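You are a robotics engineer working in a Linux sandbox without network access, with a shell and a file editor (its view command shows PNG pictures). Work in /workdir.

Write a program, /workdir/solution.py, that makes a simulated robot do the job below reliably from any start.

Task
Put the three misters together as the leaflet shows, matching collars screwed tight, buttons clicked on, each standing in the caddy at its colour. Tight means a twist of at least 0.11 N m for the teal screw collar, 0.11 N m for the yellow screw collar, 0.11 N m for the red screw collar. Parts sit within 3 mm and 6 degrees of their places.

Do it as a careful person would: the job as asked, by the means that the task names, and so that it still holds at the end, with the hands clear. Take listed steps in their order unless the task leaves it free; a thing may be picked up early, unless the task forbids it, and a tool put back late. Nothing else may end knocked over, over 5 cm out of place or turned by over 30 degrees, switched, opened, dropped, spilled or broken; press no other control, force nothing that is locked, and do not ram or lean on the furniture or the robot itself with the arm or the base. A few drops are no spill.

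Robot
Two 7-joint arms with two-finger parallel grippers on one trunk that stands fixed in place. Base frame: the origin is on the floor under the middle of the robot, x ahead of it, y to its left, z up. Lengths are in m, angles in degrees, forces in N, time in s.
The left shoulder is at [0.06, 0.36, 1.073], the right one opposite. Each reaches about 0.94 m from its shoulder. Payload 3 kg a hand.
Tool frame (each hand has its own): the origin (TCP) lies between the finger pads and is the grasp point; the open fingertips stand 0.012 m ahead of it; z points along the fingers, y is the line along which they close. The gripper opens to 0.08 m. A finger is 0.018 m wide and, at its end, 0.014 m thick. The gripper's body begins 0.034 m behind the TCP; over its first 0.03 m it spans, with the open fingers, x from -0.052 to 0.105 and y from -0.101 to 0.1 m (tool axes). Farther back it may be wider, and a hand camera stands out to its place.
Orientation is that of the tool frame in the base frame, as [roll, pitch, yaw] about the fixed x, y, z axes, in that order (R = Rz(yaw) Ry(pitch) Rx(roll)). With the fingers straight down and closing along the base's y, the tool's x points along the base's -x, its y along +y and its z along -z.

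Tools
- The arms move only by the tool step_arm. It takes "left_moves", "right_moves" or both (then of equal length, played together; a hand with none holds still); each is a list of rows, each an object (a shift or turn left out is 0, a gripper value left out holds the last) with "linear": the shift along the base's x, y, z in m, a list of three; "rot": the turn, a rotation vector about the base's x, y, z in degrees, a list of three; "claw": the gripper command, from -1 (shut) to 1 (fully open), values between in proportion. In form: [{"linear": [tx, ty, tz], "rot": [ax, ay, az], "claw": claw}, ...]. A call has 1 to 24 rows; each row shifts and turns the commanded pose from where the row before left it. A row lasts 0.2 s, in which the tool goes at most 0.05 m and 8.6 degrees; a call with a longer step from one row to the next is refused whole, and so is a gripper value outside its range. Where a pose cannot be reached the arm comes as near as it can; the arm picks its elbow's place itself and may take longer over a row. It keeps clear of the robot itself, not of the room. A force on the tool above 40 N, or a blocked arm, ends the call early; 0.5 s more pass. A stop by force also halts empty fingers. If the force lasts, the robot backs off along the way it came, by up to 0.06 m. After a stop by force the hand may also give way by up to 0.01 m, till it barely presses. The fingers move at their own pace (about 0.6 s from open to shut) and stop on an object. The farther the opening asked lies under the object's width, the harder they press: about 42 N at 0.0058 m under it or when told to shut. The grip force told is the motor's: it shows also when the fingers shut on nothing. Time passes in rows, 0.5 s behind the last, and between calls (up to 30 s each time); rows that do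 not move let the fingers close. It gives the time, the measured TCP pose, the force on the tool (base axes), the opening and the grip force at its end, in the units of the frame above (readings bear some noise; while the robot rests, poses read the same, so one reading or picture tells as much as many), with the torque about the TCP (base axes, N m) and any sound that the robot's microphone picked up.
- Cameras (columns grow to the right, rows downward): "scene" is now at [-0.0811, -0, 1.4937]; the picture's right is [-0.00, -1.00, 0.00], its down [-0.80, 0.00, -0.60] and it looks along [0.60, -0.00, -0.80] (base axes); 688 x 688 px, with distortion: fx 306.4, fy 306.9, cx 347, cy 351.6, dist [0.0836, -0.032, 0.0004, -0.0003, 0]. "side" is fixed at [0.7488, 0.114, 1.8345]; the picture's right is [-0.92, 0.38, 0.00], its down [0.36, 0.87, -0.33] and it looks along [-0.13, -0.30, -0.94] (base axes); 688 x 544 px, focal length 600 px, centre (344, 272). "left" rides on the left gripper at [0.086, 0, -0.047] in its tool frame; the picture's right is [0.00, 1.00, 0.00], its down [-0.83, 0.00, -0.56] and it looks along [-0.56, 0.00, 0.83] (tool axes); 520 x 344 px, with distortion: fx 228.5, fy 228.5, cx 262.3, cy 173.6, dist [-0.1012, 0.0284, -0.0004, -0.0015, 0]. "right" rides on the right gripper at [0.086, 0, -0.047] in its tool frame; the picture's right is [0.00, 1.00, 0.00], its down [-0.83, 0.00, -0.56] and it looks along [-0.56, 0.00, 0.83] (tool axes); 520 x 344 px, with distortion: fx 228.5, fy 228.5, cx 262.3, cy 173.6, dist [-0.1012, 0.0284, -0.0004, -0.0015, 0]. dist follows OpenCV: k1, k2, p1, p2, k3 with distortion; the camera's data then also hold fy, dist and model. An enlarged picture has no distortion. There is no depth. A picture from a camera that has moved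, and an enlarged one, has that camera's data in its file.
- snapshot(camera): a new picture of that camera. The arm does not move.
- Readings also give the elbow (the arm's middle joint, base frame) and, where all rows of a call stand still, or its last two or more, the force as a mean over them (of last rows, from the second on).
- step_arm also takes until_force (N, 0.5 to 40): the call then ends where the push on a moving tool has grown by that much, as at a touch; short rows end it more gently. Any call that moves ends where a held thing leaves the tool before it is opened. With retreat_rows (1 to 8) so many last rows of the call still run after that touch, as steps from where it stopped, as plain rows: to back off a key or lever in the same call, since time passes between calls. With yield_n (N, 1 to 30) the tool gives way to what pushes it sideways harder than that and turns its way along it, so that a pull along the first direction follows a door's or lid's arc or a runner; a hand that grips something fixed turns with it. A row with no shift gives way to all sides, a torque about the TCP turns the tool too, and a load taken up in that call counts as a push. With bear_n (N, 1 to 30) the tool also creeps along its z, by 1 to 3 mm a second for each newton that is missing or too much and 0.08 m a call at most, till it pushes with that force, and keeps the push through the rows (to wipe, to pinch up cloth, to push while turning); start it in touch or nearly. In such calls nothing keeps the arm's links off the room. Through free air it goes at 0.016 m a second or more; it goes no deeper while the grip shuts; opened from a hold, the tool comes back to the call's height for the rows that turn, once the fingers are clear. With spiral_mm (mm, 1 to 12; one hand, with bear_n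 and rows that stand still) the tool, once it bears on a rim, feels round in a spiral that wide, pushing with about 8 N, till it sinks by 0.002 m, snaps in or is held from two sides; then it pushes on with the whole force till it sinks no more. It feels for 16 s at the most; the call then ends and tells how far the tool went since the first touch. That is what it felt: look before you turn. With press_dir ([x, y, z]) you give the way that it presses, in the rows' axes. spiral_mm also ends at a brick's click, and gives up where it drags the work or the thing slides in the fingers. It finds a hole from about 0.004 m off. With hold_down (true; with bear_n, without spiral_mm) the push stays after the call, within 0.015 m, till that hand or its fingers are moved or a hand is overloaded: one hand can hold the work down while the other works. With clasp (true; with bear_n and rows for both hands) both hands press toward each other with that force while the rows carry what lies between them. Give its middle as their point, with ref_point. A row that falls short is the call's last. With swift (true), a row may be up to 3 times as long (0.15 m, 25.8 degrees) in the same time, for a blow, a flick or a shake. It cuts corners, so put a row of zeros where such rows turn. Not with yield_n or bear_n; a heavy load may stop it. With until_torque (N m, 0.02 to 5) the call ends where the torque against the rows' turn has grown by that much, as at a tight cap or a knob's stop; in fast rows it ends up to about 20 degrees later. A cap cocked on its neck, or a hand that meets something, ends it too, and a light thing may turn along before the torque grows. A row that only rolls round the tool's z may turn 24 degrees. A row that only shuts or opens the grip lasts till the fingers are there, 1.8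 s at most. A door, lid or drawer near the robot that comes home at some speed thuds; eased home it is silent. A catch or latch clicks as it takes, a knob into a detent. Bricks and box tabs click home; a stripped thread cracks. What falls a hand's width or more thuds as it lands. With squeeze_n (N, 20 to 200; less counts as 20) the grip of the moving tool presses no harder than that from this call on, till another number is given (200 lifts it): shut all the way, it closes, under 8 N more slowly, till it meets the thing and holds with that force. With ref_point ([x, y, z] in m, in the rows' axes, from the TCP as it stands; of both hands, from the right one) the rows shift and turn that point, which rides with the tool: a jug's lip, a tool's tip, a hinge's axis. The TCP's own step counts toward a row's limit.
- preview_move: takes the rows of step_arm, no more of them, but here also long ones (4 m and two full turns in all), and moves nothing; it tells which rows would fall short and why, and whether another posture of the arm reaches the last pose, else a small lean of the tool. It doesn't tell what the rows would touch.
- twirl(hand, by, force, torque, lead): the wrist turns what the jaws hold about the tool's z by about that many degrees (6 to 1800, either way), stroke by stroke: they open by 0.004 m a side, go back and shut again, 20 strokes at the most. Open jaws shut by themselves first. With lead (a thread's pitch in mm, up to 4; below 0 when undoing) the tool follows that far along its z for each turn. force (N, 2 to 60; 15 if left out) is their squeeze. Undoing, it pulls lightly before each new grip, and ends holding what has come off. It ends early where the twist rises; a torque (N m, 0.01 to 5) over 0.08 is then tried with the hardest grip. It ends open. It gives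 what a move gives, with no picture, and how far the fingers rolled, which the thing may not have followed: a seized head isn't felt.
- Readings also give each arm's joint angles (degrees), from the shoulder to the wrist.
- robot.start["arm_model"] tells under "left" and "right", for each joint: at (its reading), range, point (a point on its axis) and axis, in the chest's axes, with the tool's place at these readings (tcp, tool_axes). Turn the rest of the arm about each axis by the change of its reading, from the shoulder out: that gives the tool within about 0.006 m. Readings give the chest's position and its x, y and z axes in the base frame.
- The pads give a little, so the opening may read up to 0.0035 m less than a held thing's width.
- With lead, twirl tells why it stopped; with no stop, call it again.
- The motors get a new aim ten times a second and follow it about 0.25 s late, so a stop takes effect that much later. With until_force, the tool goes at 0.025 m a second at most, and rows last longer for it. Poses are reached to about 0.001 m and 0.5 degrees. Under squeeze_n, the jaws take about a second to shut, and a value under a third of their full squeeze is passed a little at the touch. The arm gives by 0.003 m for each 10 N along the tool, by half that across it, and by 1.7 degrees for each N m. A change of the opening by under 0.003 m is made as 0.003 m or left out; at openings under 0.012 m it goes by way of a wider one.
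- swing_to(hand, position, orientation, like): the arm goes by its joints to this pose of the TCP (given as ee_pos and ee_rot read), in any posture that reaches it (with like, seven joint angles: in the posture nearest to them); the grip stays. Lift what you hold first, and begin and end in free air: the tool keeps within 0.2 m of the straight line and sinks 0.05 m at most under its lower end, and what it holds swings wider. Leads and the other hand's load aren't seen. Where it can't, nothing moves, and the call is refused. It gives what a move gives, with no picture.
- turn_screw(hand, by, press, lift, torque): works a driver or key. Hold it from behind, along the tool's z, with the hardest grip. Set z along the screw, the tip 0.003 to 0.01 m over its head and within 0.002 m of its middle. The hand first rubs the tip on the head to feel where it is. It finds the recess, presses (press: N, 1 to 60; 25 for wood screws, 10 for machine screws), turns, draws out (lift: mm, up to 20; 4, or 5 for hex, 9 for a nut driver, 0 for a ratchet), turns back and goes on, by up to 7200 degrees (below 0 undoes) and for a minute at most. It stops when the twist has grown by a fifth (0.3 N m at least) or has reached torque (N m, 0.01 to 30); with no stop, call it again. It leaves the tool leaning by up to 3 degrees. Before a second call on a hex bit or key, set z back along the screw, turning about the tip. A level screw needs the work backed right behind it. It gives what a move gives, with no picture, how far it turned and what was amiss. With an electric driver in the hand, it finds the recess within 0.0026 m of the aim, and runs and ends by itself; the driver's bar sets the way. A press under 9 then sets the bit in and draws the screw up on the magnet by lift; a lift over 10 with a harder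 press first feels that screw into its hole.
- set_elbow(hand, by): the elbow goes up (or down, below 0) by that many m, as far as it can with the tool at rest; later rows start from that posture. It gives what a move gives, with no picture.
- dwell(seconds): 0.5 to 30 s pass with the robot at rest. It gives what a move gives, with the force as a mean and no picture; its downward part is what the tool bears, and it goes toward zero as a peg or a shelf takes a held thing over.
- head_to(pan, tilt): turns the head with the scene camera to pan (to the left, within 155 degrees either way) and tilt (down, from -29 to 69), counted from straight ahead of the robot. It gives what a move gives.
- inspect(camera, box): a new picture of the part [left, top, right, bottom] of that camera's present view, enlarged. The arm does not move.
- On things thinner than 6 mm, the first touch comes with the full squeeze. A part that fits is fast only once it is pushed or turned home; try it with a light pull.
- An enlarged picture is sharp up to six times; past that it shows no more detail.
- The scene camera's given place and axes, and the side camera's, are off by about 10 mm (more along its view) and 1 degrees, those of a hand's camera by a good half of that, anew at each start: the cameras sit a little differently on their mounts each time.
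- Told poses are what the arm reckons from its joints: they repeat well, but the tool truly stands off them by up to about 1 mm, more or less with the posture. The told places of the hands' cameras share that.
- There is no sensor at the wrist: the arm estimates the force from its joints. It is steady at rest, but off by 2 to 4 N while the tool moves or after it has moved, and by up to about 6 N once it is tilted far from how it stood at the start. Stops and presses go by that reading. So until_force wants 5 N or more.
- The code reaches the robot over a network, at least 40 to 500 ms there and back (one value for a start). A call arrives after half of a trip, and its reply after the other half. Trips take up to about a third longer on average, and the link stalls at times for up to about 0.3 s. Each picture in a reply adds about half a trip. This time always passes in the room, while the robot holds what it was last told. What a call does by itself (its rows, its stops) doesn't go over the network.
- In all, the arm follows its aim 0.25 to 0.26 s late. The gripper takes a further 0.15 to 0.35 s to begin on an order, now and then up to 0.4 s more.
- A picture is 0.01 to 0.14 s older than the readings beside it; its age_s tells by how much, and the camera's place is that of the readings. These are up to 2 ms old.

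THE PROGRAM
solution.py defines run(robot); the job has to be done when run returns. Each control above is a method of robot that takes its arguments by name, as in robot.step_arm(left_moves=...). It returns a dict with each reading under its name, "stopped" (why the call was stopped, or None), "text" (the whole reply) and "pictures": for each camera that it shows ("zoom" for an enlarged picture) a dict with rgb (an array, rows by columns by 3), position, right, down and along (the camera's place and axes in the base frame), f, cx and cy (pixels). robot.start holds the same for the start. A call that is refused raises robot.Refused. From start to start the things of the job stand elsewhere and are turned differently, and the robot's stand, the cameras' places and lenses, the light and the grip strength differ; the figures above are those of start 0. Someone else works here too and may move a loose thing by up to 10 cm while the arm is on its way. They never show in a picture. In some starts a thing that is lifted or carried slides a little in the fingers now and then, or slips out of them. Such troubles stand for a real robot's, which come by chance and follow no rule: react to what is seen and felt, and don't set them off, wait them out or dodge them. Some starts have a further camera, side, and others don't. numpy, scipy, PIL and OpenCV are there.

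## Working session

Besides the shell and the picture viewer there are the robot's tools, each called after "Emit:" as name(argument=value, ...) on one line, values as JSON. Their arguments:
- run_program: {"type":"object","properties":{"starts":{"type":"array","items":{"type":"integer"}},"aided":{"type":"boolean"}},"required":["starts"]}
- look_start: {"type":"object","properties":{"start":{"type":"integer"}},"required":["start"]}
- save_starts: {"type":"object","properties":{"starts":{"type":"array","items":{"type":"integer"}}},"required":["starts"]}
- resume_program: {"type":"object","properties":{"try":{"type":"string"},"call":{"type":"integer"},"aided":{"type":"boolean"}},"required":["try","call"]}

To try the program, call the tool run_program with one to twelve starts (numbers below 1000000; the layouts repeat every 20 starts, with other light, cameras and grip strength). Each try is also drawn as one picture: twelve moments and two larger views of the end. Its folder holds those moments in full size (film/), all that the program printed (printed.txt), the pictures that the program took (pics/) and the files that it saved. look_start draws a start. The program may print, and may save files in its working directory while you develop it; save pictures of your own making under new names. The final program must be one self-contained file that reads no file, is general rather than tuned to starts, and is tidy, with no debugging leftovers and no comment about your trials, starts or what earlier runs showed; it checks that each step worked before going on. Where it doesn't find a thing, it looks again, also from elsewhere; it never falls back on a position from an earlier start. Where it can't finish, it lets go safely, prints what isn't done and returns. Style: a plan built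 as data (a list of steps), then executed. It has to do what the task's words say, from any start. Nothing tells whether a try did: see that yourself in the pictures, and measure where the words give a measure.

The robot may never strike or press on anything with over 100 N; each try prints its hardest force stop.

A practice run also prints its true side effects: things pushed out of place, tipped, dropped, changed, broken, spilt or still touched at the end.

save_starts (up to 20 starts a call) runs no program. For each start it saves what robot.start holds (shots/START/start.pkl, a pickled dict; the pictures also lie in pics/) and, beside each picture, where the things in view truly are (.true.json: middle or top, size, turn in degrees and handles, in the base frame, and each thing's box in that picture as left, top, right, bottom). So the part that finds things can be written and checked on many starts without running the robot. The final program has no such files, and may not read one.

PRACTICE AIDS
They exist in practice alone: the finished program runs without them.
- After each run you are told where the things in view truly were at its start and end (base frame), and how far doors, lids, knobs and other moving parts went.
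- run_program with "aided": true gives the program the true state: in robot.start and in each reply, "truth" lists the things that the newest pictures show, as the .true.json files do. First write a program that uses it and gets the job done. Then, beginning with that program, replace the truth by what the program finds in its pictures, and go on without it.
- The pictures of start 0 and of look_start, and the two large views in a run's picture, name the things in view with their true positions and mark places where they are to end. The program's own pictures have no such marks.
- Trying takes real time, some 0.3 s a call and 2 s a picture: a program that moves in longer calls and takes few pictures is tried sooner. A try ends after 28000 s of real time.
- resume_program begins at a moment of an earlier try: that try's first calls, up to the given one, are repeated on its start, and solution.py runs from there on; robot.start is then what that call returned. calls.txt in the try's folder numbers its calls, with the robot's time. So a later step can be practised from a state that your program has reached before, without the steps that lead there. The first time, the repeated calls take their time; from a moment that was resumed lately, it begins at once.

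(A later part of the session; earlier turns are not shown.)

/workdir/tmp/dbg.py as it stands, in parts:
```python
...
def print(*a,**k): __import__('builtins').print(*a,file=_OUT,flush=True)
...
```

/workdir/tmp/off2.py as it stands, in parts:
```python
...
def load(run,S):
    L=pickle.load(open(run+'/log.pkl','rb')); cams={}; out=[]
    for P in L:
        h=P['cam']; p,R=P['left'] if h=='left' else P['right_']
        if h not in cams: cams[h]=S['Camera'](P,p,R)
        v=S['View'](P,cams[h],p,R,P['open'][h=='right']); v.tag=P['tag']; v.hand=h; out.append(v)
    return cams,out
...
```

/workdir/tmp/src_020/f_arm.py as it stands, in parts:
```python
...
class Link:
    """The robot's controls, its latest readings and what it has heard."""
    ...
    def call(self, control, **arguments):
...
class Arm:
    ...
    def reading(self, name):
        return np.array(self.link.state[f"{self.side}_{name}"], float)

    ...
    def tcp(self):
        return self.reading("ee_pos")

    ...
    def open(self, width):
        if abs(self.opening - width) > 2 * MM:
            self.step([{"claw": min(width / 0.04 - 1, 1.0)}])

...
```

```bash
cd /workdir; cat src/b_view.py src/c_fit.py
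```

```text
# ---------------------------------------------------------------------------- pictures

class Camera:
    """A hand camera: its place on the tool, the correction of that place, and its white."""

    def __init__(self, picture, tcp, axes):
        self.picture = picture
        self.place = axes.T @ (np.array(picture["position"]) - tcp)
        told = axes.T @ np.array([picture[k] for k in ("right", "down", "along")]).T
        self.axes = Rotation.from_matrix(told).as_matrix()
        self.correction, self.calibrated = np.zeros(6), False
        self.white = np.full(3, 180.0)

    def mount(self, correction=None):
        correction = self.correction if correction is None else correction
        return self.place + correction[:3], turn(correction[3:]) @ self.axes


class View:
    """A picture together with the pose of the hand that took it."""

    def __init__(self, picture, camera, tcp, axes, opening):
        self.rgb = np.ascontiguousarray(picture["rgb"])
        self.camera, self.tcp, self.axes, self.opening = camera, tcp, axes, opening
        self.focal = np.array([picture["f"], picture.get("fy", picture["f"])], float)
        self.centre = np.array([picture["cx"], picture["cy"]], float) - 0.5
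        dist = picture.get("dist")
        self.dist = np.zeros(5) if dist is None else np.array(dist, float)
        self.smooth = cv2.GaussianBlur(self.rgb.astype(np.float32), (0, 0), 0.8)
        self.light = cv2.GaussianBlur((self.rgb.astype(np.float32) / 255) ** 2.2, (0, 0), 0.8)
        self.open = np.ones(self.rgb.shape[:2], np.float32)
        for side in (-1, 1):
            corners = [(x, side * (opening / 2 + y), z)
                       for z, half, outer in ((0.0125, 0.009, 0.015), (-0.03, 0.011, 0.032))
                       for x in (-half, half) for y in (0, outer)]
            self.cover(tcp + np.array(corners) @ axes.T)

    def copy(self):
        """The same picture, in which other things can be marked as hidden."""
        twin = copy.copy(self)
        twin.open = self.open.copy()
        return twin

    def pose(self, correction=None):
        place, axes = self.camera.mount(correction)
        return self.tcp + self.axes @ place, self.axes @ axes

    @property
    def eye(self):
        return self.pose()[0]

    def project(self, points, correction=None):
        eye, axes = self.pose(correction)
        local = (points - eye) @ axes
        depth = np.maximum(local[..., 2], 1e-4)
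        x, y = local[..., 0] / depth, local[..., 1] / depth
        k1, k2, p1, p2, _ = self.dist
        r2 = np.minimum(x * x + y * y, 4.0)
        gain = 1 + k1 * r2 + k2 * r2 * r2
        bent = np.stack([x * gain + 2 * p1 * x * y + p2 * (r2 + 2 * x * x),
                         y * gain + p1 * (r2 + 2 * y * y) + 2 * p2 * x * y], -1)
        return np.clip(self.centre + self.focal * bent, -2e4, 2e4)

    def rays(self, pixels):
        flat = (pixels - self.centre) / self.focal
        flat = cv2.undistortPointsIter(flat[:, None], np.eye(3), self.dist, None, None,
                                       (cv2.TERM_CRITERIA_COUNT, 20, 0))[:, 0]
        return unit(np.c_[flat, np.ones(len(flat))] @ self.pose()[1].T)

    def scale(self, point):
        """Pixels per metre at that point."""
        eye, axes = self.pose()
        return self.focal[0] / max((point - eye) @ axes[:, 2], 0.02)

    def cover(self, points):
        """Mark what lies behind the convex hull of these points as hidden."""
        hull = cv2.convexHull(np.round(self.project(points)).astype(np.int32))
        cv2.fillConvexPoly(self.open, hull, 0.0)
        cv2.polylines(self.open, [hull], True, 0.0, 7)

    def classes(self):
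        """For each kind of surface, how much each pixel looks like it (0 to 1)."""
        rgb = self.smooth / self.camera.white.astype(np.float32)
        hue, saturation, value = cv2.split(cv2.cvtColor(rgb, cv2.COLOR_RGB2HSV))
        found = {name: (ramp(np.abs(wrap(hue - middle)), *width) * band(saturation, *sat)
                        * band(value, *val)).astype(np.float32)
                 for name, (middle, width, sat, val) in SURFACES.items()}
        ridge = cv2.morphologyEx(rgb[..., 2], cv2.MORPH_TOPHAT, cv2.getStructuringElement(cv2.MORPH_ELLIPSE, (15, 15)))
        return {**found, "white": found["pale"] * ramp(ridge / (rgb[..., 2] + 0.05), 0.03, 0.18)}


# Hue with its spread, and the soft limits of saturation and of brightness against the table.
SURFACES = {
    "teal": (193, (26, 15), (0.15, 0.28, 2, 3), (0.05, 0.12, 2, 3)),
    "yellow": (42, (13, 9), (0.42, 0.55, 2, 3), (0.2, 0.32, 2, 3)),
    "red": (356, (20, 13), (0.25, 0.4, 2, 3), (0.08, 0.18, 2, 3)),
    "wood": (31, (14, 8), (0.18, 0.28, 0.5, 0.6), (0.45, 0.65, 2, 3)),
    "dark": (0, (400, 200), (-2, -1, 0.2, 0.3), (-2, -1, 0.4, 0.55)),
    "pale": (0, (400, 200), (-2, -1, 0.15, 0.25), (0.4, 0.55, 9, 10)),
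}


def ramp(value, zero, one):
    return np.clip((value - zero) / (one - zero), 0, 1)


def band(value, low_zero, low_one, high_one, high_zero):
    return ramp(value, low_zero, low_one) * ramp(value, high_zero, high_one)


def sample(image, pixels):
    pixels = np.asarray(pixels, np.float32)
    if pixels.size == 0:
        return np.zeros(0)
    grid = pixels if pixels.ndim == 3 else pixels[None]
    values = cv2.remap(image, grid[..., 0], grid[..., 1], cv2.INTER_LINEAR)
    return values if pixels.ndim == 3 else values[0]


# ---------------------------------------------------------------------------- outlines

def circle(radius, z, count):
    angle = np.linspace(0, 2 * np.pi, count, endpoint=False)
    return np.c_[radius * np.cos(angle), radius * np.sin(angle), np.full(count, z)]


@dataclass(frozen=True)
class Shape:
    """A round part: (radius, height) pairs in mm from the foot up, and the rims of holes in its ends.

    A shape that is cut goes on below its lowest pair, so no edge shows there.
    """
    profile: tuple
    rims: tuple = ()
    cut: bool = False

    @property
    def height(self):
        return self.profile[-1][1] * MM

    @property
    def radius(self):
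        return max(r for r, _ in self.profile) * MM

    @property
    def length(self):
        return self.height - self.profile[0][1] * MM

    @property
    def middle(self):
        return (self.height - self.length / 2) * UP

    def rings(self):
        return np.array([circle(r * MM, z * MM, 48) for r, z in self.profile])

    def slices(self):
        """Radius and height in m, at even steps from end to end."""
        radii, heights = np.array(self.profile).T * MM
        steps = np.linspace(heights[0] + 2 * MM, heights[-1] - 2 * MM, int(self.length / (6 * MM)) + 2)
        return np.c_[np.interp(steps, heights, radii), steps]

    def mask(self, view, foot, axes):
        mask = np.zeros(view.open.shape, np.float32)
        rings = np.round(view.project(foot + self.rings() @ axes.T) * 16).astype(np.int32)
        for pair in zip(rings, rings[1:]):
            cv2.fillConvexPoly(mask, cv2.convexHull(np.vstack(pair)), 1.0, shift=4)
        return mask

    def outline(self, view, foot, axes):
        """Points and tangents of the edges that show in the view, in the part's own frame."""
        eye = (view.eye - foot) @ axes
        points = [np.vstack([circle(r * MM, z * MM, int(4 * r) + 6) for r, z in self.profile[self.cut:]])]
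        tangents = [np.cross(UP, points[0])]
        profile = np.array(self.profile) * MM
        for (r0, z0), (r1, z1) in zip(profile, profile[1:]):
            if z1 - z0 < 2 * MM:
                continue
            slope = (r1 - r0) / (z1 - z0)
            cosine = (r0 + slope * (eye[2] - z0)) / max(np.hypot(*eye[:2]), 1e-6)
            for side in (-1, 1) if abs(cosine) < 1 else ():
                out = level(bearing(eye) + side * np.degrees(np.arccos(cosine)))
                z = np.linspace(z0, z1, min(int((z1 - z0) / MM / 1.2) + 2, 24))[1:-1, None]
                points.append((r0 + slope * (z - z0)) * out + z * UP)
                tangents.append(np.tile(slope * out + UP, (len(z), 1)))
        points, tangents = np.vstack(points), unit(np.vstack(tangents))
        pixels, normals = image_edges(view, foot + points @ axes.T, tangents @ axes.T)
        mask = self.mask(view, foot, axes)
        free = np.minimum(sample(mask, pixels + 1.6 * normals), sample(mask, pixels - 1.6 * normals))
        points, tangents = points[free < 0.3], tangents[free < 0.3]
        for r, z in self.rims:
            if eye[2] > z * MM > 0 or eye[2] < z == 0:
                rim = circle(r * MM, z * MM, 48)
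                points, tangents = np.vstack([points, rim]), np.vstack([tangents, unit(np.cross(UP, rim))])
        return points, tangents


def raised(profile, by):
    return tuple((r, z + by) for r, z in profile)


SHOULDER = ((20.0, 73.4), (17.5, 79.0), (11.0, 84.0))
STEM = ((6.0, 14.5), (5.1, 15.8), (2.5, 15.8), (2.5, 22.5), (1.55, 23.9))
BOTTLE = Shape(((19.0, 0), (20.0, 1.0), *SHOULDER, (11.0, 99.0)))
NECK = Shape(((20.0, 45.0), *SHOULDER, (11.0, 99.0)), cut=True)
PUMP = Shape(((10.5, 0), (10.5, 2.0), (6.0, 2.0), *STEM))
WHOLE_PUMP = Shape(((1.5, -90.0), (1.5, -28.0), (5.5, -24.0), (5.5, 0), *PUMP.profile))
COLLAR = Shape(((14.5, 0), (14.5, 15.5), (13.0, 17.0)), rims=((11.7, 0), (7.0, 17.0)))
BUTTON = Shape(((7.95, 0), (7.95, 14.6), (7.35, 15.2)), rims=((2.7, 0),))


def capped(pump_height):
    """A collar with the stem of a pump whose flange lies this far above the collar's foot."""
    return Shape((*COLLAR.profile, (6.0, 17.0), *raised(STEM, pump_height / MM)))


CAPPED = capped(0.012)
MISTER = Shape((*BOTTLE.profile[:-1], (11.0, 87.0), *raised(CAPPED.profile, 87.0)))
SHOULDERS = Shape((NECK.profile[0], *MISTER.profile[2:]), cut=True)


def image_edges(view, points, tangents, correction=None):
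    pixels = view.project(points, correction)
    along = unit(view.project(points + 0.2 * MM * tangents, correction) - pixels)
    return pixels, np.c_[along[:, 1], -along[:, 0]]


def best_shift(view, pixels, normals, reach):
    """The shift of an outline in the picture that lays it on the most edges."""
    step = max(reach / 14, 1.0)
    image = cv2.GaussianBlur(view.smooth, (0, 0), 0.7 * step)
    span = np.arange(-reach, reach + 0.01, step)
    shifts = np.array([s for s in itertools.product(span, span) if np.hypot(*s) <= reach + 0.01])
    spots = pixels + shifts[:, None]
    change = np.linalg.norm(sample(image, spots + step * normals)
                            - sample(image, spots - step * normals), axis=2)
    score = (change / (change + 25) * sample(view.open, spots)).mean(1)
    return shifts[score.argmax()], step


def nearest_edges(view, pixels, normals, reach):
    """How far along each normal the clearest nearby edge lies, and how much it counts."""
    span = np.arange(-reach - 1, reach + 1.1, 0.5)
    values = sample(view.light, pixels[:, None] + span[:, None] * normals[:, None])
    change = np.linalg.norm(values[:, 2:] - values[:, :-2], axis=2)
    contrast = 116 * change[:, 1:-1] / (values[:, 2:-2].mean(2) + 0.01) ** 0.55
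    span = span[1:-1]
    peak = (change[:, 1:-1] >= change[:, :-2]) & (change[:, 1:-1] > change[:, 2:])
    near = 1 - 0.5 * (span[1:-1] / reach) ** 2
    index = (contrast * peak * near).argmax(1)
    rows = np.arange(len(index))
    before, top, after = (change[rows, index + k] for k in range(3))
    fine = 0.25 * (before - after) / np.minimum(before - 2 * top + after, -1e-6)
    weight = ramp(contrast[rows, index], 1.5, 6.0) * peak[rows, index]
    return span[index + 1] + np.clip(fine, -0.5, 0.5), weight


def align(views, outline, pose, start, spread, reach, correction=lambda x: None):
    """Fit the numbers x so that a model's edges lie on the pictures' edges.

    outline(view, x) gives edges in the model's frame, pose(x) that frame. The fit stays
    within about spread of start and looks for the model up to reach (m) away. Returns x
    and the share of the visible outline that has found an edge.
    """
    def shown(view, x):
        origin, axes = pose(x)
        points, tangents = outline(view, x)
        pixels, normals = image_edges(view, origin + points @ axes.T, tangents @ axes.T, correction(x))
        seen = sample(view.open, pixels) > 0.99
        return points[seen], pixels[seen], normals[seen]

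    def misfit(x, pairs, scale):
        origin, axes = pose(x)
        gaps = [((view.project(origin + points @ axes.T, correction(x)) - goals) * normals).sum(1)
                * weight / scale for view, points, goals, normals, weight in pairs]
        gaps = np.concatenate(gaps)
        return np.r_[0.4 * np.sign(gaps) * np.sqrt(np.log1p(gaps ** 2)), (x - start) / spread]

    start, spread = np.array(start, float), np.array(spread, float)
    x, window, share = start, None, 0.0
    for _ in range(6):
        pairs, steps, found = [], [], []
        for view in views:
            points, pixels, normals = shown(view, x)
            if len(points) < 12:
                continue
            if window is None:
                shift, step = best_shift(view, pixels, normals, reach * view.scale(pose(x)[0]))
                pixels = pixels + shift
                steps.append(step)
            offset, weight = nearest_edges(view, pixels, normals, window or 1.5 * step + 1)
            pairs.append((view, points, pixels + offset[:, None] * normals, normals, weight))
            found.append(weight * (np.abs(offset) < 1.3))
        if not pairs:
            return x, 0.0
        share = float(np.concatenate(found).mean())
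        if window is None:
            x = least_squares(misfit, x, args=(pairs, 3.0 * max(steps)), x_scale=spread).x
            x = least_squares(misfit, x, args=(pairs, max(steps)), x_scale=spread).x
            window = 1.5 * max(steps) + 2
        else:
            x = least_squares(misfit, x, args=(pairs, window / 5), x_scale=spread).x
            window = max(0.6 * window, 2.5)
    return x, share


def fit_upright(view, shape, foot, reach, rise=0.1 * MM):
    """Where near foot the shape stands, and the share of its outline that agrees."""
    axes = np.eye(3)
    return align([view], lambda v, x: shape.outline(v, x, axes), lambda x: (x, axes),
                 foot, (reach, reach, rise), reach)


def paint_share(view, shape, foot, surface):
    """How much of the shape's place in the picture looks like that surface."""
    mask = shape.mask(view, foot, np.eye(3)) * view.open
    return float((view.classes()[surface] * mask).sum() / (mask.sum() + 1))
```

```bash
cd /workdir; cat src/d_find.py src/e_room.py src/e_search.py; cat tmp/ed.py; cat tmp/mock.py; cat tmp/exp_fall.py
```

```text
# ---------------------------------------------------------------------------- finding things

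class Chart:
    """Several pictures laid onto level planes over the table, to vote for where things are."""
    CELL = 2.5 * MM

    def __init__(self, views, area=AREA):
        self.views = views
        self.xs, self.ys = (np.arange(*span, self.CELL) for span in area)
        self.grid = np.stack(np.meshgrid(self.xs, self.ys, [0.0], indexing="ij"), -1)[:, :, 0]
        self.classes = [view.classes() for view in views]
        self.planes = {}

    def plane(self, height):
        if height not in self.planes:
            points = self.grid + (TABLE + height) * UP
            self.planes[height] = []
            for view in self.views:
                pixels = view.project(points).astype(np.float32)
                steep = unit(view.eye - points)[..., 2].astype(np.float32)
                self.planes[height].append((pixels, sample(view.open, pixels) * ramp(steep, 0.35, 0.7)))
        return self.planes[height]

    def layer(self, name, height):
        """How much each cell looks like that surface at that height over the table."""
        plane = self.plane(height)
        votes = sum(sample(c[name], pixels) * weight for c, (pixels, weight) in zip(self.classes, plane))
        return votes / (sum(weight for _, weight in plane) + 0.05)

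    def patch(self, size, heading=0.0):
        """Coordinates along and across heading of a square patch of cells."""
        span = np.arange(-round(size / self.CELL), round(size / self.CELL) + 1) * self.CELL
        x, y = np.meshgrid(span, span, indexing="ij")
        c, s, _ = level(heading)
        return x * c + y * s, y * c - x * s

    def mean(self, layer, inside):
        kernel = inside.astype(np.float32)
        return cv2.filter2D(layer, -1, kernel / kernel.sum(), borderType=cv2.BORDER_CONSTANT)

    def ring(self, layer, inner, outer):
        radius = np.hypot(*self.patch(outer))
        return self.mean(layer, (radius >= inner) & (radius <= outer))

    def peaks(self, score, count, gap=0.02):
        score, found = score.copy(), []
        for _ in range(count):
            i, j = np.unravel_index(score.argmax(), score.shape)
            found.append((float(score[i, j]), at_height(self.grid[i, j], TABLE)))
            score[np.linalg.norm(self.grid - self.grid[i, j], axis=2) < gap] = -9
        return found

    def value(self, layer, point):
        cell = (np.array(point[:2]) - (self.xs[0], self.ys[0])) / self.CELL
        return float(sample(layer, [cell[::-1]])[0])

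    def caddy(self):
        """The likeliest caddy: its score, its middle hole and its heading."""
        wood, best = self.layer("wood", CADDY_SIZE[2]), []
        for heading in range(0, 360, 6):
            u, v = self.patch(0.125, heading)
            rim = np.maximum(np.abs(u) - CADDY_SIZE[0] / 2, np.abs(v + HOLE_BACK) - CADDY_SIZE[1] / 2)
            hole = np.min([np.hypot(u - k * HOLE_PITCH, v) for k in (-1, 0, 1)], 0)
            score = (self.mean(wood, (rim < -4 * MM) & (hole > HOLE_RADIUS + 3 * MM))
                     - self.mean(wood, hole < HOLE_RADIUS - 4 * MM)
                     - 0.5 * self.mean(wood, (rim > 6 * MM) & (rim < 20 * MM)))
            best.append((*self.peaks(score, 1)[0], heading))
        return max(best, key=lambda b: b[0])

    def stand(self):
        """The likeliest drying stand: its score, its middle and its heading."""
        wood, best = self.layer("wood", STAND_SIZE[2]), []
        for heading in range(0, 180, 3):
            u, v = self.patch(0.1, heading)
            rim = np.maximum(np.abs(u) - STAND_SIZE[0] / 2, np.abs(v) - STAND_TOP_WIDTH / 2)
            hole = np.min([np.hypot(u - k * PUMP_PITCH, v) for k in (-1, 0, 1)], 0)
            score = (self.mean(wood, (rim < -2 * MM) & (hole > 13 * MM))
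                     - 0.5 * self.mean(wood, hole < 7 * MM)
                     - 0.5 * self.mean(wood, (rim > 2 * MM) & (rim < 12 * MM)))
            best.append((*self.peaks(score, 1)[0], heading))
        return max(best, key=lambda b: b[0])

    def likeness(self, kind, colour):
        """For each cell, how much it looks as if such a part stood there."""
        if kind == "bottle":
            layers = [(self.layer(colour, h), r * MM) for h, r in ((0.005, 20), (0.04, 20), (0.07, 20), (0.095, 11))]
            cores = [self.ring(layer, 0, r - 3 * MM) for layer, r in layers]
            rims = [self.ring(layer, r + 3 * MM, r + 12 * MM) for layer, r in layers]
            return 0.5 * (np.min(cores, 0) + np.mean(cores, 0)) - np.mean(rims, 0)
        if kind == "collar":
            paint = self.layer(colour, 0.012)
            return (self.ring(paint, 7 * MM, 13 * MM) - self.ring(paint, 20 * MM, 27 * MM)
                    - 0.5 * self.ring(self.layer(colour, 0.06), 0, 10 * MM))
        dark = self.layer("dark", 0.008)
        return (self.ring(dark, 0, 6 * MM) - self.ring(dark, 13 * MM, 19 * MM)
                - 0.5 * (1 - self.ring(self.layer("pale", 0.0), 14 * MM, 22 * MM)))

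    def dabs(self, middle, heading):
        """The heading that has the paint dabs in front, and their colours from left to right."""
        paint = {c: self.ring(self.layer(c, CADDY_SIZE[2]), 0, 8 * MM) for c in COLOURS}

        def fit(choice):
            along, back = level(choice[0]), level(choice[0] + 90)
            return sum(self.value(paint[c], middle + k * HOLE_PITCH * along - DAB_FRONT * back)
                       for k, c in zip((-1, 0, 1), choice[1]))
        return max(itertools.product((heading, heading + 180), itertools.permutations(COLOURS)), key=fit)


@dataclass
class Caddy:
    middle: np.ndarray
    heading: float
    colours: tuple

    def hole(self, colour):
        shift = (self.colours.index(colour) - 1) * HOLE_PITCH * level(self.heading)
        return at_height(self.middle + shift, CADDY_FLOOR)

    @property
    def numbers(self):
        return np.r_[self.middle[:2], self.heading]

    @property
    def points(self):
        origin, axes = self.pose(self.numbers)
        return origin + self.outline(None, None)[0] @ axes.T

    def place(self, numbers):
        self.middle, self.heading = at_height(numbers, TABLE), float(numbers[2])

    @staticmethod
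    def pose(numbers):
        return at_height(numbers, TABLE + CADDY_SIZE[2]), turn([0, 0, numbers[2]])

    @staticmethod
    def outline(view, numbers):
        """The rims of the holes and the border of the top."""
        ring = circle(HOLE_RADIUS, 0, 36)
        points = [ring + (k * HOLE_PITCH, 0, 0) for k in (-1, 0, 1)]
        tangents = [unit(np.cross(UP, ring))] * 3
        half = np.array([CADDY_SIZE[0], CADDY_SIZE[1], 0]) / 2
        corners = half * [(-1, -1, 0), (1, -1, 0), (1, 1, 0), (-1, 1, 0)] - (0, HOLE_BACK, 0)
        for a, b in zip(corners, np.roll(corners, -1, 0)):
            points.append(np.linspace(a, b, int(np.linalg.norm(b - a) / 0.008))[1:-1])
            tangents.append(np.tile(unit(b - a), (len(points[-1]), 1)))
        return np.vstack(points), np.vstack(tangents)


def measure_white(views):
    """The colour of the bare table in these pictures."""
    grid = np.stack(np.meshgrid(*(np.arange(*span, 0.01) for span in AREA), [TABLE]), -1)[:, :, 0]
    found = []
    for view in views:
        pixels = view.project(grid)
        found.append(sample(view.smooth, pixels)[sample(view.open, pixels) > 0.9])
    rgb = np.vstack(found)
    rgb = rgb[np.ptp(rgb, axis=1) < 0.3 * rgb.max(1)]
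    return np.median(rgb[rgb.mean(1) > 0.75 * np.percentile(rgb.mean(1), 85)], 0)


def calibrate(views, caddy, reach):
    """Correct one camera's place so that all its pictures agree on the caddy."""
    camera = views[0].camera
    spread = [0.01, 0.01, 5] + [0.005] * 3 + [0.7] * 3
    x, share = align(views, Caddy.outline, Caddy.pose, np.r_[caddy.numbers, camera.correction],
                     spread, reach, correction=lambda x: x[3:])
    camera.correction = x[3:]
    caddy.place(x[:3])
    return share


# ---------------------------------------------------------------------------- obstacles

def feature_cloud(views):
    """Points over the table on which pairs of pictures agree."""
    sift, matcher = cv2.SIFT_create(contrastThreshold=0.02), cv2.BFMatcher()
    features = []
    for view in views:
        grey = cv2.cvtColor(view.rgb, cv2.COLOR_RGB2GRAY)
        keys, marks = sift.detectAndCompute(grey, (view.open > 0.5).astype(np.uint8))
        if len(keys) > 2:
            features.append((view.eye, view.rays(np.array([k.pt for k in keys]) - 0.25), marks))
    cloud = [np.zeros((0, 3))]
    for (eye_a, rays_a, marks_a), (eye_b, rays_b, marks_b) in itertools.combinations(features, 2):
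        pairs = [(best.queryIdx, best.trainIdx) for best, second in matcher.knnMatch(marks_a, marks_b, 2)
                 if best.distance < 0.85 * second.distance]
        if not pairs:
            continue
        a, b = rays_a[[i for i, _ in pairs]], rays_b[[j for _, j in pairs]]
        cosine, base = (a * b).sum(1), eye_b - eye_a
        sine2 = np.maximum(1 - cosine ** 2, 1e-9)
        reach_a = (a @ base - cosine * (b @ base)) / sine2
        reach_b = (cosine * (a @ base) - b @ base) / sine2
        on_a, on_b = eye_a + reach_a[:, None] * a, eye_b + reach_b[:, None] * b
        good = ((np.linalg.norm(on_a - on_b, axis=1) < 1.5 * MM) & (sine2 > 0.02)
                & (np.minimum(reach_a, reach_b) > 0.1) & (on_a[:, 2] > TABLE + 0.02))
        cloud.append((on_a + on_b)[good] / 2)
    return np.vstack(cloud)


def find_leaflet(cloud, caddy):
    """The middle of the leaning card's lower edge and its heading, from the print on its face."""
    width, _, height = LEAFLET_SIZE
    cloud = cloud[cloud[:, 2] < TABLE + height]
    best = (LEAFLET_VOTES, None, None, None)
    for heading in np.arange(-180, 0, 1.0):
        edge = cloud @ level(heading + 90) - (cloud[:, 2] - TABLE) * LEAFLET_LEAN
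        on_face = np.abs(edge[:, None] - edge) < 0.005
        votes = on_face.sum(1)
        if len(votes) and votes.max() > best[0]:
            chosen = on_face[votes.argmax()]
            best = (votes.max(), heading, edge[chosen].mean(), cloud[chosen] @ level(heading))
    _, heading, edge, along = best
    if heading is None:
        return None
    along = along[(np.abs(along[:, None] - along) < 0.015).sum(1) >= 5]
    if len(along) == 0:
        return None
    half = width / 2 - LEAFLET_BORDER
    beyond = np.median(along) > caddy @ level(heading)
    middle = np.percentile(along, 1) + half if beyond else np.percentile(along, 99) - half
    return at_height(middle * level(heading) + edge * level(heading + 90), TABLE), heading


@dataclass(frozen=True)
class Block:
    """An obstacle between two heights: a rectangle of these half sizes, grown by radius."""
    middle: np.ndarray
    top: float
    radius: float = 0.0
    half: tuple = (0.0, 0.0)
    heading: float = 0.0
    bottom: float = 0.0

    def beside(self, points):
        c, s, _ = level(self.heading)
        x, y = points[..., 0] - self.middle[0], points[..., 1] - self.middle[1]
        u, v = np.abs(x * c + y * s) - self.half[0], np.abs(y * c - x * s) - self.half[1]
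        return np.hypot(np.maximum(u, 0), np.maximum(v, 0)) - self.radius

    def gap(self, points, slack):
        """The room at these points. Heights are well known, so room above counts threefold."""
        aside = np.maximum(self.beside(points), self.bottom - points[..., 2])
        return np.maximum(aside - slack, 3 * (points[..., 2] - self.top - slack))


def leaflet_blocks(edge, heading):
    """The easel: its foot, its leaning board in slices, and the struts behind the board."""
    width, depth, height = LEAFLET_SIZE

    def piece(front, back, low, high, inset=0.0):
        return Block(edge + (front + back) / 2 * level(heading + 90), TABLE + high, 0.002,
                     (width / 2 - inset, (back - front) / 2), heading, TABLE + low)

    blocks = [piece(0, depth, 0, 2 * MM)]
    for low, high in itertools.pairwise(np.linspace(0, height, 13)):
        blocks.append(piece(low * LEAFLET_LEAN, high * LEAFLET_LEAN, low - 0.012, high))
    for low, high in itertools.pairwise(np.linspace(0, 0.8 * height, 5)):
        blocks.append(piece(high * LEAFLET_LEAN, depth - 0.3 * low, 0, high, inset=0.05))
    return blocks


def least_gap(points, slack, blocks):
    """The least room along the last axis of points."""
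    gaps = 3 * (points[..., 2] - TABLE - slack)
    low, high = points.reshape(-1, 3).min(0), points.reshape(-1, 3).max(0)
    for block in blocks:
        if block.beside((low + high) / 2) < apart(low, high) / 2 + 0.1 and block.top > low[2] - 0.03:
            gaps = np.minimum(gaps, block.gap(points, slack))
    return gaps.min(-1)


def in_sight(eye, points, blocks):
    """Which of these points no block hides from the eye."""
    way = np.arange(4, 130, 6)[:, None] * MM * unit(eye - points)[:, None]
    return least_gap(points[:, None] + way, 0.0, blocks) > 0


def hand_points(opening):
    """Points on the hand in its tool frame, and the slack that each is to have."""
    def slab(x0, x1, y, z):
        return [(a, b, z) for a in np.linspace(x0, x1, int((x1 - x0) / 0.018) + 2)
                for b in np.linspace(-y, y, int(2 * y / 0.018) + 2)]

    fingers = [(x, side * (opening / 2 + y), z)
               for z, half, outer in ((0.0123, 0.009, 0.014), (0.0, 0.009, 0.018),
                                      (-0.012, 0.010, 0.022), (-0.023, 0.011, 0.027))
               for x in (-half, 0, half) for y in (0, outer) for side in (-1, 1)]
    body = [p for z, x in ((-0.034, 0.021), (-0.055, 0.025), (-0.075, 0.028), (-0.095, 0.031))
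            for p in slab(-x, x, 0.101, z)]
    body += slab(-0.052, -0.03, 0.017, -0.044) + slab(-0.052, 0.084, 0.017, -0.07)
    body += [(x, y, z) for x, z in ((0.075, -0.052), (0.091, -0.041), (0.105, -0.061)) for y in (-0.013, 0.013)]
    body += [p for r, z in ((0.045, -0.104), (0.06, -0.14), (0.06, -0.19)) for p in circle(r, z, 14)]
    return np.array(fingers + body), np.r_[np.zeros(len(fingers)), np.full(len(body), 5 * MM)]


# ---------------------------------------------------------------------------- things that have fallen

def hunt(views, shape, surface, near, chance):
    """Likely poses of a part that may lie or lean anywhere about near, as (score, middle, axes).

    The pictures vote for the cells of a box over the table. Many random poses are nudged
    till their insides are full of votes and their surroundings empty.
    """
    chart, cell = Chart(views, [(a - 0.3, a + 0.3) for a in near[:2]]), np.array([Chart.CELL, Chart.CELL, 5 * MM])
    votes = []
    for height in np.arange(0, 0.15, cell[2]):
        votes.append(chart.layer(surface, height) * ramp(sum(weight for _, weight in chart.plane(height)), 1, 3))
        chart.planes.clear()
    votes, corner = np.stack(votes, -1), at_height(chart.grid[0, 0], TABLE)
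    inside = np.vstack([circle(0.6 * r, z, 6) for r, z in shape.slices()]) - shape.middle
    outside = np.vstack([circle(r + 6 * MM, z, 6) for r, z in shape.slices()]) - shape.middle
    ends = [circle(0.4 * shape.radius, side * (shape.length / 2 + 6 * MM), 6) for side in (-1, 1)]

    def score(middles, axes):
        core, shell = (middles[:, None] + p @ axes.transpose(0, 2, 1) for p in (inside, np.vstack([outside, *ends])))
        full, empty = (ndimage.map_coordinates(votes, ((p - corner) / cell).T, order=1, mode="nearest").mean(0)
                       for p in (core, shell))
        return (full - empty - 20 * np.maximum(TABLE - core[..., 2].min(1), 0)
                - 0.7 * np.maximum(np.hypot(*(middles - near)[:, :2].T) - 0.1, 0))

    size = int(4 * shape.radius / chart.CELL) + 5
    odds = np.maximum(votes - ndimage.uniform_filter(votes, (size, size, 1)), 0).astype(float) ** 4 + 1e-9
    odds *= np.exp(-np.linalg.norm(chart.grid[..., :2] - near[:2], axis=2) / 0.1)[..., None]
    cells = np.unravel_index(chance.choice(odds.size, 8000, p=odds.ravel() / odds.sum()), odds.shape)
    middles = corner + cell * np.transpose(cells)
    axes = Rotation.from_quat(chance.normal(size=(len(middles), 4))).as_matrix()
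    scores = score(middles, axes)
    for spread in np.geomspace(1, 0.1, 36):
        keep = np.argsort(-scores)[:int(0.93 * len(scores))]
        middles, axes, scores = middles[keep], axes[keep], scores[keep]
        turned = turn(chance.normal(0, 20 * spread, middles.shape)) @ axes
        turned[chance.random(len(keep)) < 0.1] *= (1, -1, -1)
        shifted = middles + spread * (chance.normal(0, 8 * MM, middles.shape)
                                      + chance.normal(0, 0.2 * shape.length, (len(keep), 1)) * axes[:, :, 2])
        new = score(shifted, turned)
        better = new > scores
        middles[better], axes[better], scores[better] = shifted[better], turned[better], new[better]
    found = []
    for i in np.argsort(-scores):
        if all(np.linalg.norm(middles[i] - middle) > 0.022 for _, middle, _ in found):
            found.append((scores[i], middles[i], axes[i]))
    return found


def fit_fallen(views, shape, middle, axes, blocks):
    """The pose of a part that lies anyhow about this guess, as (share, foot, axis)."""
    def refine(middle, axes, reach):
        def pose(x):
            turned = axes @ turn([*x[3:], 0])
            return x[:3] - turned @ shape.middle, turned

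        def outline(view, x):
            foot, turned = pose(x)
            points, tangents = shape.outline(view, foot, turned)
            clear = in_sight(view.eye, foot + points @ turned.T, blocks)
            shown.append(clear.mean())
            return points[clear], tangents[clear]

        shown = []
        x, share = align(views, outline, pose, (*middle, 0, 0), (reach, reach, reach, 20, 20), reach)
        return share * ramp(np.mean(shown[-len(views):]), 0.0, 0.3), x[:3], pose(x)[1]

    def merit(fit):
        """An underside shows one more rim, so it wins a tie."""
        return fit[0] - 0.04 * fit[2][2, 2]

    ways = range(0, 180, 45) if shape.length < 0.03 else [bearing(axes[:, 2])]
    starts = [axes, np.eye(3), *(turn([0, 0, way]) @ turn([0, 90, 0]) for way in ways)]
    fits = [refine(middle, start * flip, 0.011) for start in starts for flip in (1, (1, -1, -1))]
    for count, reach in ((6, 0.006), (3, 0.003)):
        fits = [refine(*fit[1:], reach) for fit in sorted(fits, key=merit)[-count:]]
    share, middle, axes = max(fits, key=merit)
    return share, middle - axes @ shape.middle, axes[:, 2]
def sub(f,a,b,n=1):
    f='/workdir/'+f; s=open(f).read(); assert a in s,(f,a); open(f,'w').write(s.replace(a,b) if n==0 else s.replace(a,b,n))
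def cut(f,a,b,new):
    f='/workdir/'+f; s=open(f).read(); i=s.index(a); j=s.index(b,i) if b else len(s); open(f,'w').write(s[:i]+new+s[j:])
import sys; sys.path.insert(0,'tmp')
from off2 import *
import warnings; warnings.simplefilter('ignore')
exec(source())
C=pickle.load(open('tmp/calib.pkl','rb'))
class Mock:
    class Refused(Exception): pass
    def __init__(s):
        s.p={'left':np.array([.514,.21,1.13]),'right':np.array([.478,-.267,1.08])}; s.R={h:attitude(0) for h in s.p}; s.o={h:.08 for h in s.p}; s.t=0; s.start=s.read()
    def read(s):
        d={'time_s':s.t,'heard':'snap'}
        for h in s.p: d.update({h+'_ee_pos':s.p[h].copy(),h+'_ee_rot':Rotation.from_matrix(s.R[h]).as_euler('xyz',degrees=True),h+'_opening':s.o[h]})
        return d
    def step_arm(s,left_moves=(),right_moves=(),**k):
        for h,rows in (('left',left_moves),('right',right_moves)):
            for r in rows:
                s.p[h]=s.p[h]+r.get('linear',0); s.R[h]=turn(r.get('rot',(0,0,0)))@s.R[h]; s.t+=.2
                if 'claw' in r: s.o[h]=(r['claw']+1)*.04; s.t+=1
        s.t+=.8
        return s.read()
def setup(s):
    f=f'tmp/bench{s}.pkl'
    if not os.path.exists(f):
        cams,V,T=survey(s,globals())
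        for h,cm in cams.items(): cm.correction,cm.white=C[s][0][h]
        b=Bench(); b.find_caddy(V); calibrate([v for v in V if v.hand=='right'],b.caddy,.004)
        for h,cm in cams.items(): cm.correction,cm.white=C[s][0][h]
        b.find_tall_things([v for v in V if v.hand=='right']); t=T.get('mister leaflet',[None])[0] or ({'centre':[1.086,-.385,0],'yaw':-46} if s==8 else {'centre':[.866,-.485,0],'yaw':-45} if s==12 else None)
        if t: b.leaflet=(at_height(t['centre'],TABLE)-.0985*level(t['yaw']+90),t['yaw'])
        b.read(V)
        for cm in cams.values(): cm.picture=None
        pickle.dump((b.caddy,b.stand,b.leaflet,{(k[0].name,k[1]):p.foot for k,p in b.parts.items()},(b.bare,b.elbow_room),cams,T),open(f,'wb'))
    return pickle.load(open(f,'rb'))
def nop(*a,**k): pass
PLAN=[p for p in PLAN if p.colour or p.action is Job.make_room]
Hands.survey=Hands.sight=Job.twist=nop; Hands.inspect_hold=staticmethod(nop)
Job.sight_hole=lambda s,arm,c:s.bench.caddy.hole(c)
Job.sight_mister=lambda s,arm,c,shapes,rise=0:[at_height(s.bench.axis(c),z) for _,z in shapes]
def _shut(s,w): s.link.robot.o[s.side]=w; s.link.state=s.link.robot.read()
Arm.shut=_shut
_lower=Hands.lower
def lower(s,arm,h,stops): _lower(s,arm,h,stops); arm.step([{'linear':[0,0,.005]}]); return True
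Hands.lower=lower
_ch=Hands.choose; OUT=[]
def choose(s,part,tilts,on):
    r=_ch(s,part,tilts,on); LAST[:]=['%s%s:%.1f%s'%(part.kind.name[:2],'!'*(len(tilts)>7),r[0],r[1] and r[1].side[0]+str(r[2].tilt))]; return r
LAST=[]; _pk=Hands.pick
def pick(s,*a):
    if '!' in LAST[0] or float(LAST[0].split(':')[1].split('.')[0].replace('infNone','99'))>4: OUT.append(LAST[0])
    _pk(s,*a)
Hands.pick=pick
Hands.choose=choose
_st=Job.stroke
def stroke(s,arm,c): a=s.turned[c]; _st(s,arm,c); s.bench.part(COLLARS,c).foot[2]=COLLARS.seat-.005*min(s.turned[c]/700,1); s.turned[c]-a<150 and s.turned[c]<800 and OUT.append('%d'%(s.turned[c]-a)+arm.side[0]+('%d'%round(arm.pose.tilt) if abs(arm.pose.tilt)>1 else ''))
Job.stroke=stroke
_init=Job.__init__
for s in [int(a) for a in sys.argv[1:]] or range(20):
    cad,st,lf,feet,bare,cams,T=setup(s); errs=[]
    for (k,c),f in feet.items():
        e=min(apart(t['centre'],f) for n,ts in T.items() if k in n and (k in('pump','button') or c in n) for t in ts) if f is not None else 9
        if e>.006: errs.append((k,c,round(e,3)))
    def init(j,robot):
        _init(j,robot); b=j.bench; b.caddy,b.stand,b.leaflet,(b.bare,b.elbow_room)=cad,st,lf,bare
        for k,p in b.parts.items(): p.foot=feet[k[0].name,k[1]]
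        for a in j.arms: a.camera=cams[a.side]
    Job.__init__=init; OUT.clear(); t0=time.time(); m=Mock()
    print('==',s,errs)
    run(m); print('  ',' '.join(OUT),'| %.0fs cpu, %.0fs robot'%(time.time()-t0,m.t),flush=True)


_TODO=None; _RNG=None
_mv=Arm.move
def _move(arm,goal,stride=.04):
    global _TODO,_RNG
    if _TODO is None:
        _RNG=np.random.default_rng(int(abs(arm.link.robot.start['left_ee_pos'][0])*1e6)+SEED)
        _TODO={(k,str(_RNG.choice(COLOURS))) for k in DROP}
    h=arm.hold
    if h and not h.part.astray and not h.part.fitted and (h.kind.name,h.part.colour) in _TODO and apart(goal.tcp,arm.tcp)>.03:
        _TODO.discard((h.kind.name,h.part.colour)); k=_RNG.uniform(.2,.9); p=arm.pose
        if h.kind is MISTERS and _RNG.random()<.5: k=.004/apart(goal.tcp,arm.tcp)
        _mv(arm,Pose(p.tcp+k*(goal.tcp-p.tcp),p.heading+k*(goal.heading-p.heading),p.tilt+k*(goal.tilt-p.tilt)),stride)
        _say('TEST DROP',h.part,arm.tcp*1e3); arm.open(h.kind.opening); arm.step([{}]*3); arm.step([{'claw':-1.}])
        raise Trouble('test drop')
    return _mv(arm,goal,stride)
Arm.move=_move
```

View /workdir/start0/pics/000_scene.png

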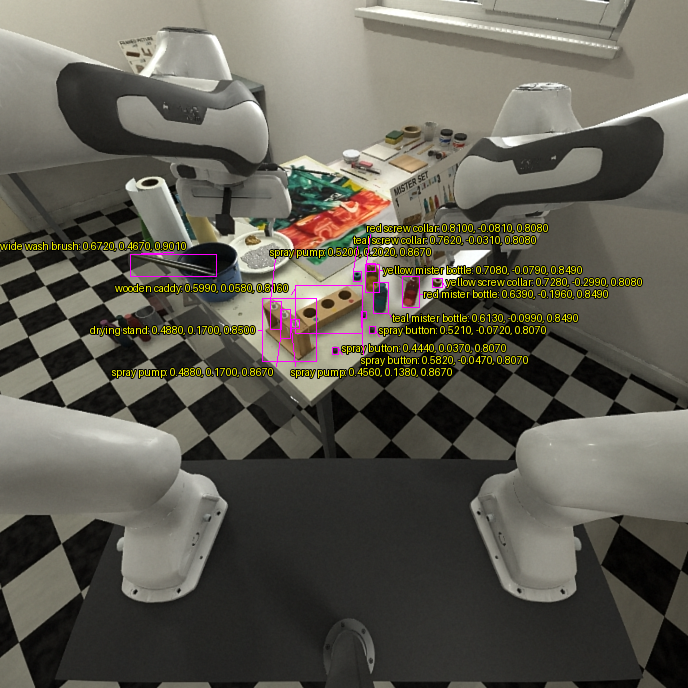

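```bash
cd /workdir; ls runs | tail -12; ls runs/026_start51; sed -n 500,530p runs/026_start51/calls.txt | cut -c1-260
cat src/a_base.py src/f_arm.py > solution.py; cat >> solution.py <<'EOF'

def run(robot):
    np.set_printoptions(precision=3,suppress=True,linewidth=200)
    link=Link(robot); arms=[Arm(link,'right'),Arm(link,'left')]
    def show(t,a): print(t,a.side,'t %.1f'%link.state['time_s'],a.tcp,np.round(a.reading('ee_rot')),np.round(a.reading('joint angles')),a.reading('elbow'))
    for a in arms: show('start',a)
    print(robot.start.get('arm_model'))
    for a in arms:
        for k in range(2):
            try:
                r=link.call('set_elbow',hand=a.side,by=0.3); print(r['text'][:300].replace('\n',' | '))
            except Trouble as t: print(t)
            show('elbow',a)
    for a in arms:
        try:
            r=link.call('swing_to',hand=a.side,position=a.rest.tcp.tolist(),orientation=[180,0,180],like=[20*a.sign,-30,0,130,0,80,20*a.sign]); print(r['text'][:300].replace('\n',' | '))
        except Trouble as t: print(t)
        show('swing',a)
EOF
```

```text
025_start40
025_start41
025_start42
025_start45
025_start47
025_start49
026_start50
026_start51
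026_start52
026_start53
027_start51
028_start51
calls.txt
film
film.png
log.pkl
log.txt
pics
printed.txt
solution.py
500 747.5 s step_arm
501 748.7 s dwell
502 748.8 s snapshot
503 751.3 s step_arm
504 752.5 s dwell
505 752.6 s snapshot
506 755.7 s step_arm
507 758.2 s step_arm
508 759.3 s dwell
509 759.4 s snapshot
510 762.4 s step_arm
511 763.5 s dwell
512 763.6 s snapshot
513 766.1 s step_arm
514 767.3 s dwell
515 767.4 s snapshot
516 771.1 s step_arm
517 772.3 s dwell
518 772.4 s snapshot
519 775.1 s step_arm
520 776.2 s dwell
521 776.4 s snapshot
522 785.8 s step_arm
523 787.0 s step_arm
524 791.7 s step_arm
525 793.5 s step_arm
526 795.0 s step_arm
527 795.9 s step_arm
528 796.7 s step_arm
529 797.9 s step_arm
530 799.0 s step_arm
```

Emit:
resume_program(try="026_start51", call=527, aided=true)

```text
start 51: the program ran to its end; ended at 809 s after 6 calls; force stops 0; side effects: none; picture: runs/029_start51/film.png
truly, at the start (base frame, m): wooden caddy middle [0.657, 0.098, 0.816], turned -54.0 degrees; teal mister bottle middle [0.73, -0.065, 0.849], turned 179.0 degrees; spray pump middle [0.481, 0.141, 0.867], turned -47.0 degrees; yellow mister bottle middle [0.533, 0.088, 0.849], turned 125.0 degrees; spray pump middle [0.514, 0.172, 0.867], turned -47.0 degrees; red mister bottle middle [0.648, -0.13, 0.849], turned -133.0 degrees; spray pump middle [0.547, 0.203, 0.867], turned -47.0 degrees; teal screw collar middle [0.774, -0.015, 0.808], turned 79.0 degrees; spray button middle [0.64, -0.061, 0.807], turned 98.0 degrees; yellow screw collar middle [0.748, -0.147, 0.808], turned 34.0 degrees; spray button middle [0.619, 0.021, 0.807], turned -89.0 degrees; red screw collar middle [0.827, -0.12, 0.808], turned -27.0 degrees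; spray button middle [0.555, -0.025, 0.807], turned -131.0 degrees; drying stand middle [0.514, 0.172, 0.85], turned 43.0 degrees; pail's wire loop middle [0.68, 0.387, 0.898], turned to -0.0 degrees (shut 0.0, open 85.0); wide wash brush middle [0.708, 0.502, 0.901], turned -55.0 degrees
truly, at the end (base frame, m): wooden caddy middle [0.657, 0.098, 0.816], turned -54.0 degrees; teal mister bottle middle [0.625, 0.154, 0.857], turned -123.0 degrees; spray pump middle [0.625, 0.154, 0.874], turned -33.0 degrees; yellow mister bottle middle [0.663, 0.102, 0.857], turned 131.0 degrees; spray pump middle [0.663, 0.103, 0.874], turned -58.0 degrees; red mister bottle middle [0.702, 0.05, 0.857], turned -118.0 degrees; spray pump middle [0.544, 0.153, 0.81], turned 23.0 degrees; teal screw collar middle [0.774, -0.015, 0.808], turned 79.0 degrees; spray button middle [0.64, -0.061, 0.807], turned 98.0 degrees; yellow screw collar middle [0.748, -0.147, 0.808], turned 34.0 degrees; spray button middle [0.619, 0.021, 0.807], turned -89.0 degrees; red screw collar middle [0.827, -0.12, 0.808], turned -27.0 degrees; spray button middle [0.555, -0.025, 0.807], turned -131.0 degrees
truly, parts that move: pail's wire loop turns from 0 (shut) to 85 (open) degrees: -0 at the start, -0 to -0 on the way, -0 at the end
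 [0.08, 0.31, 0.12] | left_opening: 0.0798 | left_grip_force: 0.0 | left_joint angles: [38.9, -61.1, -36.4, 132.4, -32.3, 101.3, 12.3] | left_elbow: [-0.1, 0.552, 1.2839] | r
elbow right t 796.9 [ 0.753 -0.042  0.878] [-180.   -6.  -18.] [ 164.  -88.  -92.   70.  -94.   87. -108.] [ 0.386 -0.369  1.082]
time_s: 797.8 | left_ee_pos: [0.3504, 0.4997, 1.2202] | left_ee_rot: [179.7, 0.1, -180.0] | left_wrist_force: [1.9, -1.0, 0.8] | left_ft_torque: [0.07, 0.28, 0.11] | left_opening: 0.0798 | left_grip_force: 0.1 | left_joint angles: [38.9, -61.1, -36.4, 132.4, -32.3, 101.3, 12.3] | left_elbow: [-0.1, 0.552, 1.2839] | r
elbow right t 797.8 [ 0.753 -0.042  0.878] [-180.   -6.  -18.] [ 164.  -88.  -92.   70.  -94.   87. -108.] [ 0.386 -0.369  1.082]
time_s: 799.8 | left_ee_pos: [0.3507, 0.4996, 1.2199] | left_ee_rot: [179.8, 0.1, -180.0] | left_wrist_force: [-1.3, -1.4, 1.1] | left_ft_torque: [0.04, -0.01, 0.03] | left_opening: 0.0798 | left_grip_force: 0.1 | left_joint angles: [-13.5, -43.2, -8.2, 135.1, -5.8, 87.7, -19.2] | left_elbow: [-0.095, 0.3351, 1.359
elbow left t 799.8 [0.351 0.5   1.22 ] [ 180.    0. -180.] [-14. -43.  -8. 135.  -6.  88. -19.] [-0.095  0.335  1.359]
time_s: 800.7 | left_ee_pos: [0.3505, 0.4998, 1.22] | left_ee_rot: [179.8, 0.1, -180.0] | left_wrist_force: [-1.1, -1.0, 1.0] | left_ft_torque: [0.0, 0.0, 0.0] | left_opening: 0.0798 | left_grip_force: 0.1 | left_joint angles: [-13.4, -43.3, -8.2, 135.1, -5.8, 87.7, -19.2] | left_elbow: [-0.095, 0.3351, 1.3591] | lef
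elbow left t 800.7 [0.35 0.5  1.22] [ 180.    0. -180.] [-13. -43.  -8. 135.  -6.  88. -19.] [-0.095  0.335  1.359]
time_s: 806.9 | left_ee_pos: [0.3505, 0.4999, 1.22] | left_ee_rot: [179.8, 0.1, -180.0] | left_wrist_force: [0.4, -2.5, 1.5] | left_ft_torque: [0.0, 0.27, -0.01] | left_opening: 0.0798 | left_grip_force: 0.0 | left_joint angles: [-13.4, -43.2, -8.2, 135.1, -5.8, 87.7, -19.2] | left_elbow: [-0.095, 0.3351, 1.3591] | r
swing right t 806.9 [ 0.349 -0.5    1.22 ] [-180.    0.  180.] [-26. -43.   0. 135.   0.  87. -26.] [-0.078 -0.291  1.361]
time_s: 808.5 | left_ee_pos: [0.3502, 0.4998, 1.2204] | left_ee_rot: [179.7, 0.1, -180.0] | left_wrist_force: [-0.6, -1.8, 1.4] | left_ft_torque: [0.22, -0.01, 0.02] | left_opening: 0.0798 | left_grip_force: 0.0 | left_joint angles: [13.2, -48.9, -24.9, 134.2, -18.8, 91.7, -4.3] | left_elbow: [-0.1162, 0.4368, 1.33
swing left t 808.5 [0.35 0.5  1.22] [ 180.    0. -180.] [ 13. -49. -25. 134. -19.  92.  -4.] [-0.116  0.437  1.337]
```

```bash
cd /workdir; cat tmp/sl.py; cat tmp/off2.py | head -60; python - <<'EOF'
import pickle,cv2,numpy as np
ims=[]
for r in ('026_start50','026_start51','026_start52'):
    L=pickle.load(open(f'runs/{r}/log.pkl','rb'))
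    S=[p for p in L if p['tag']=='sweep' and p['cam']=='left'][:5]
    ims.append(np.hstack([cv2.imdecode(p['jpg'],1)[...,::-1] for p in (S[0],S[3],S[4])]))
cv2.imwrite('tmp/a.png',np.vstack(ims))
EOF
```

```text
import pickle,sys,cv2,numpy as np,glob
# usage: sl.py RUN_start idx,idx,... | tag  [cols] [scale]
L=pickle.load(open(glob.glob('/workdir/runs/'+sys.argv[1])[0]+'/log.pkl','rb')); sel=sys.argv[2].split(','); cols=int(sys.argv[3]) if len(sys.argv)>3 else 3
sc=float(sys.argv[4]) if len(sys.argv)>4 else 1
ims=[]
for i,P in enumerate(L):
    if str(i) in sel or P['tag'] in sel:
        im=cv2.imdecode(P['jpg'],1)[...,::-1].copy()
        if 'mask' in P: m=cv2.imdecode(P['mask'],0); im[(cv2.morphologyEx(m,cv2.MORPH_GRADIENT,np.ones((2,2)))>0)]=(255,128,0)
        im=cv2.resize(im,(int(520*sc),int(346*sc)),interpolation=cv2.INTER_AREA); k=np.array(im.shape[1::-1])/np.array(cv2.imdecode(P['jpg'],0).shape[::-1])
        for n,f in enumerate(P['fits']):
            for p in f['px']: cv2.circle(im,tuple(int(a) for a in (p+.5)*k),1 if sc>.8 else 0,[(255,0,255),(0,255,0)][n%2],-1)
        im=im[::-1,::-1].copy(); cv2.putText(im,'%d %s '%(i,P['tag'][:12])+' '.join('%.2f'%f['share'] for f in P['fits']),(4,14),0,.45,(0,0,255)); ims.append(im)
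while len(ims)%cols: ims.append(ims[0]*0)
cv2.imwrite('/workdir/tmp/a.png',np.vstack([np.hstack(ims[i:i+cols]) for i in range(0,len(ims),cols)]))
import pickle,glob,sys,os,numpy as np,cv2,time
np.set_printoptions(precision=2,suppress=True,linewidth=200)
def source(parts=None):
    return ''.join(open(f).read() for f in sorted(glob.glob('/workdir/src/*.py')) if parts is None or os.path.basename(f)[0] in parts)
def load(run,S):
    L=pickle.load(open(run+'/log.pkl','rb')); cams={}; out=[]
    for P in L:
        h=P['cam']; p,R=P['left'] if h=='left' else P['right_']
        if h not in cams: cams[h]=S['Camera'](P,p,R)
        v=S['View'](P,cams[h],p,R,P['open'][h=='right']); v.tag=P['tag']; v.hand=h; out.append(v)
    return cams,out
def survey(s,S):
    d=glob.glob(f'/workdir/runs/01[67]_start{s}')[0]
    T={}
    for t in pickle.load(open(d+'/truth.pkl','rb')): T.setdefault(t['name'],[]).append(t)
    return *load(d,S),T
```

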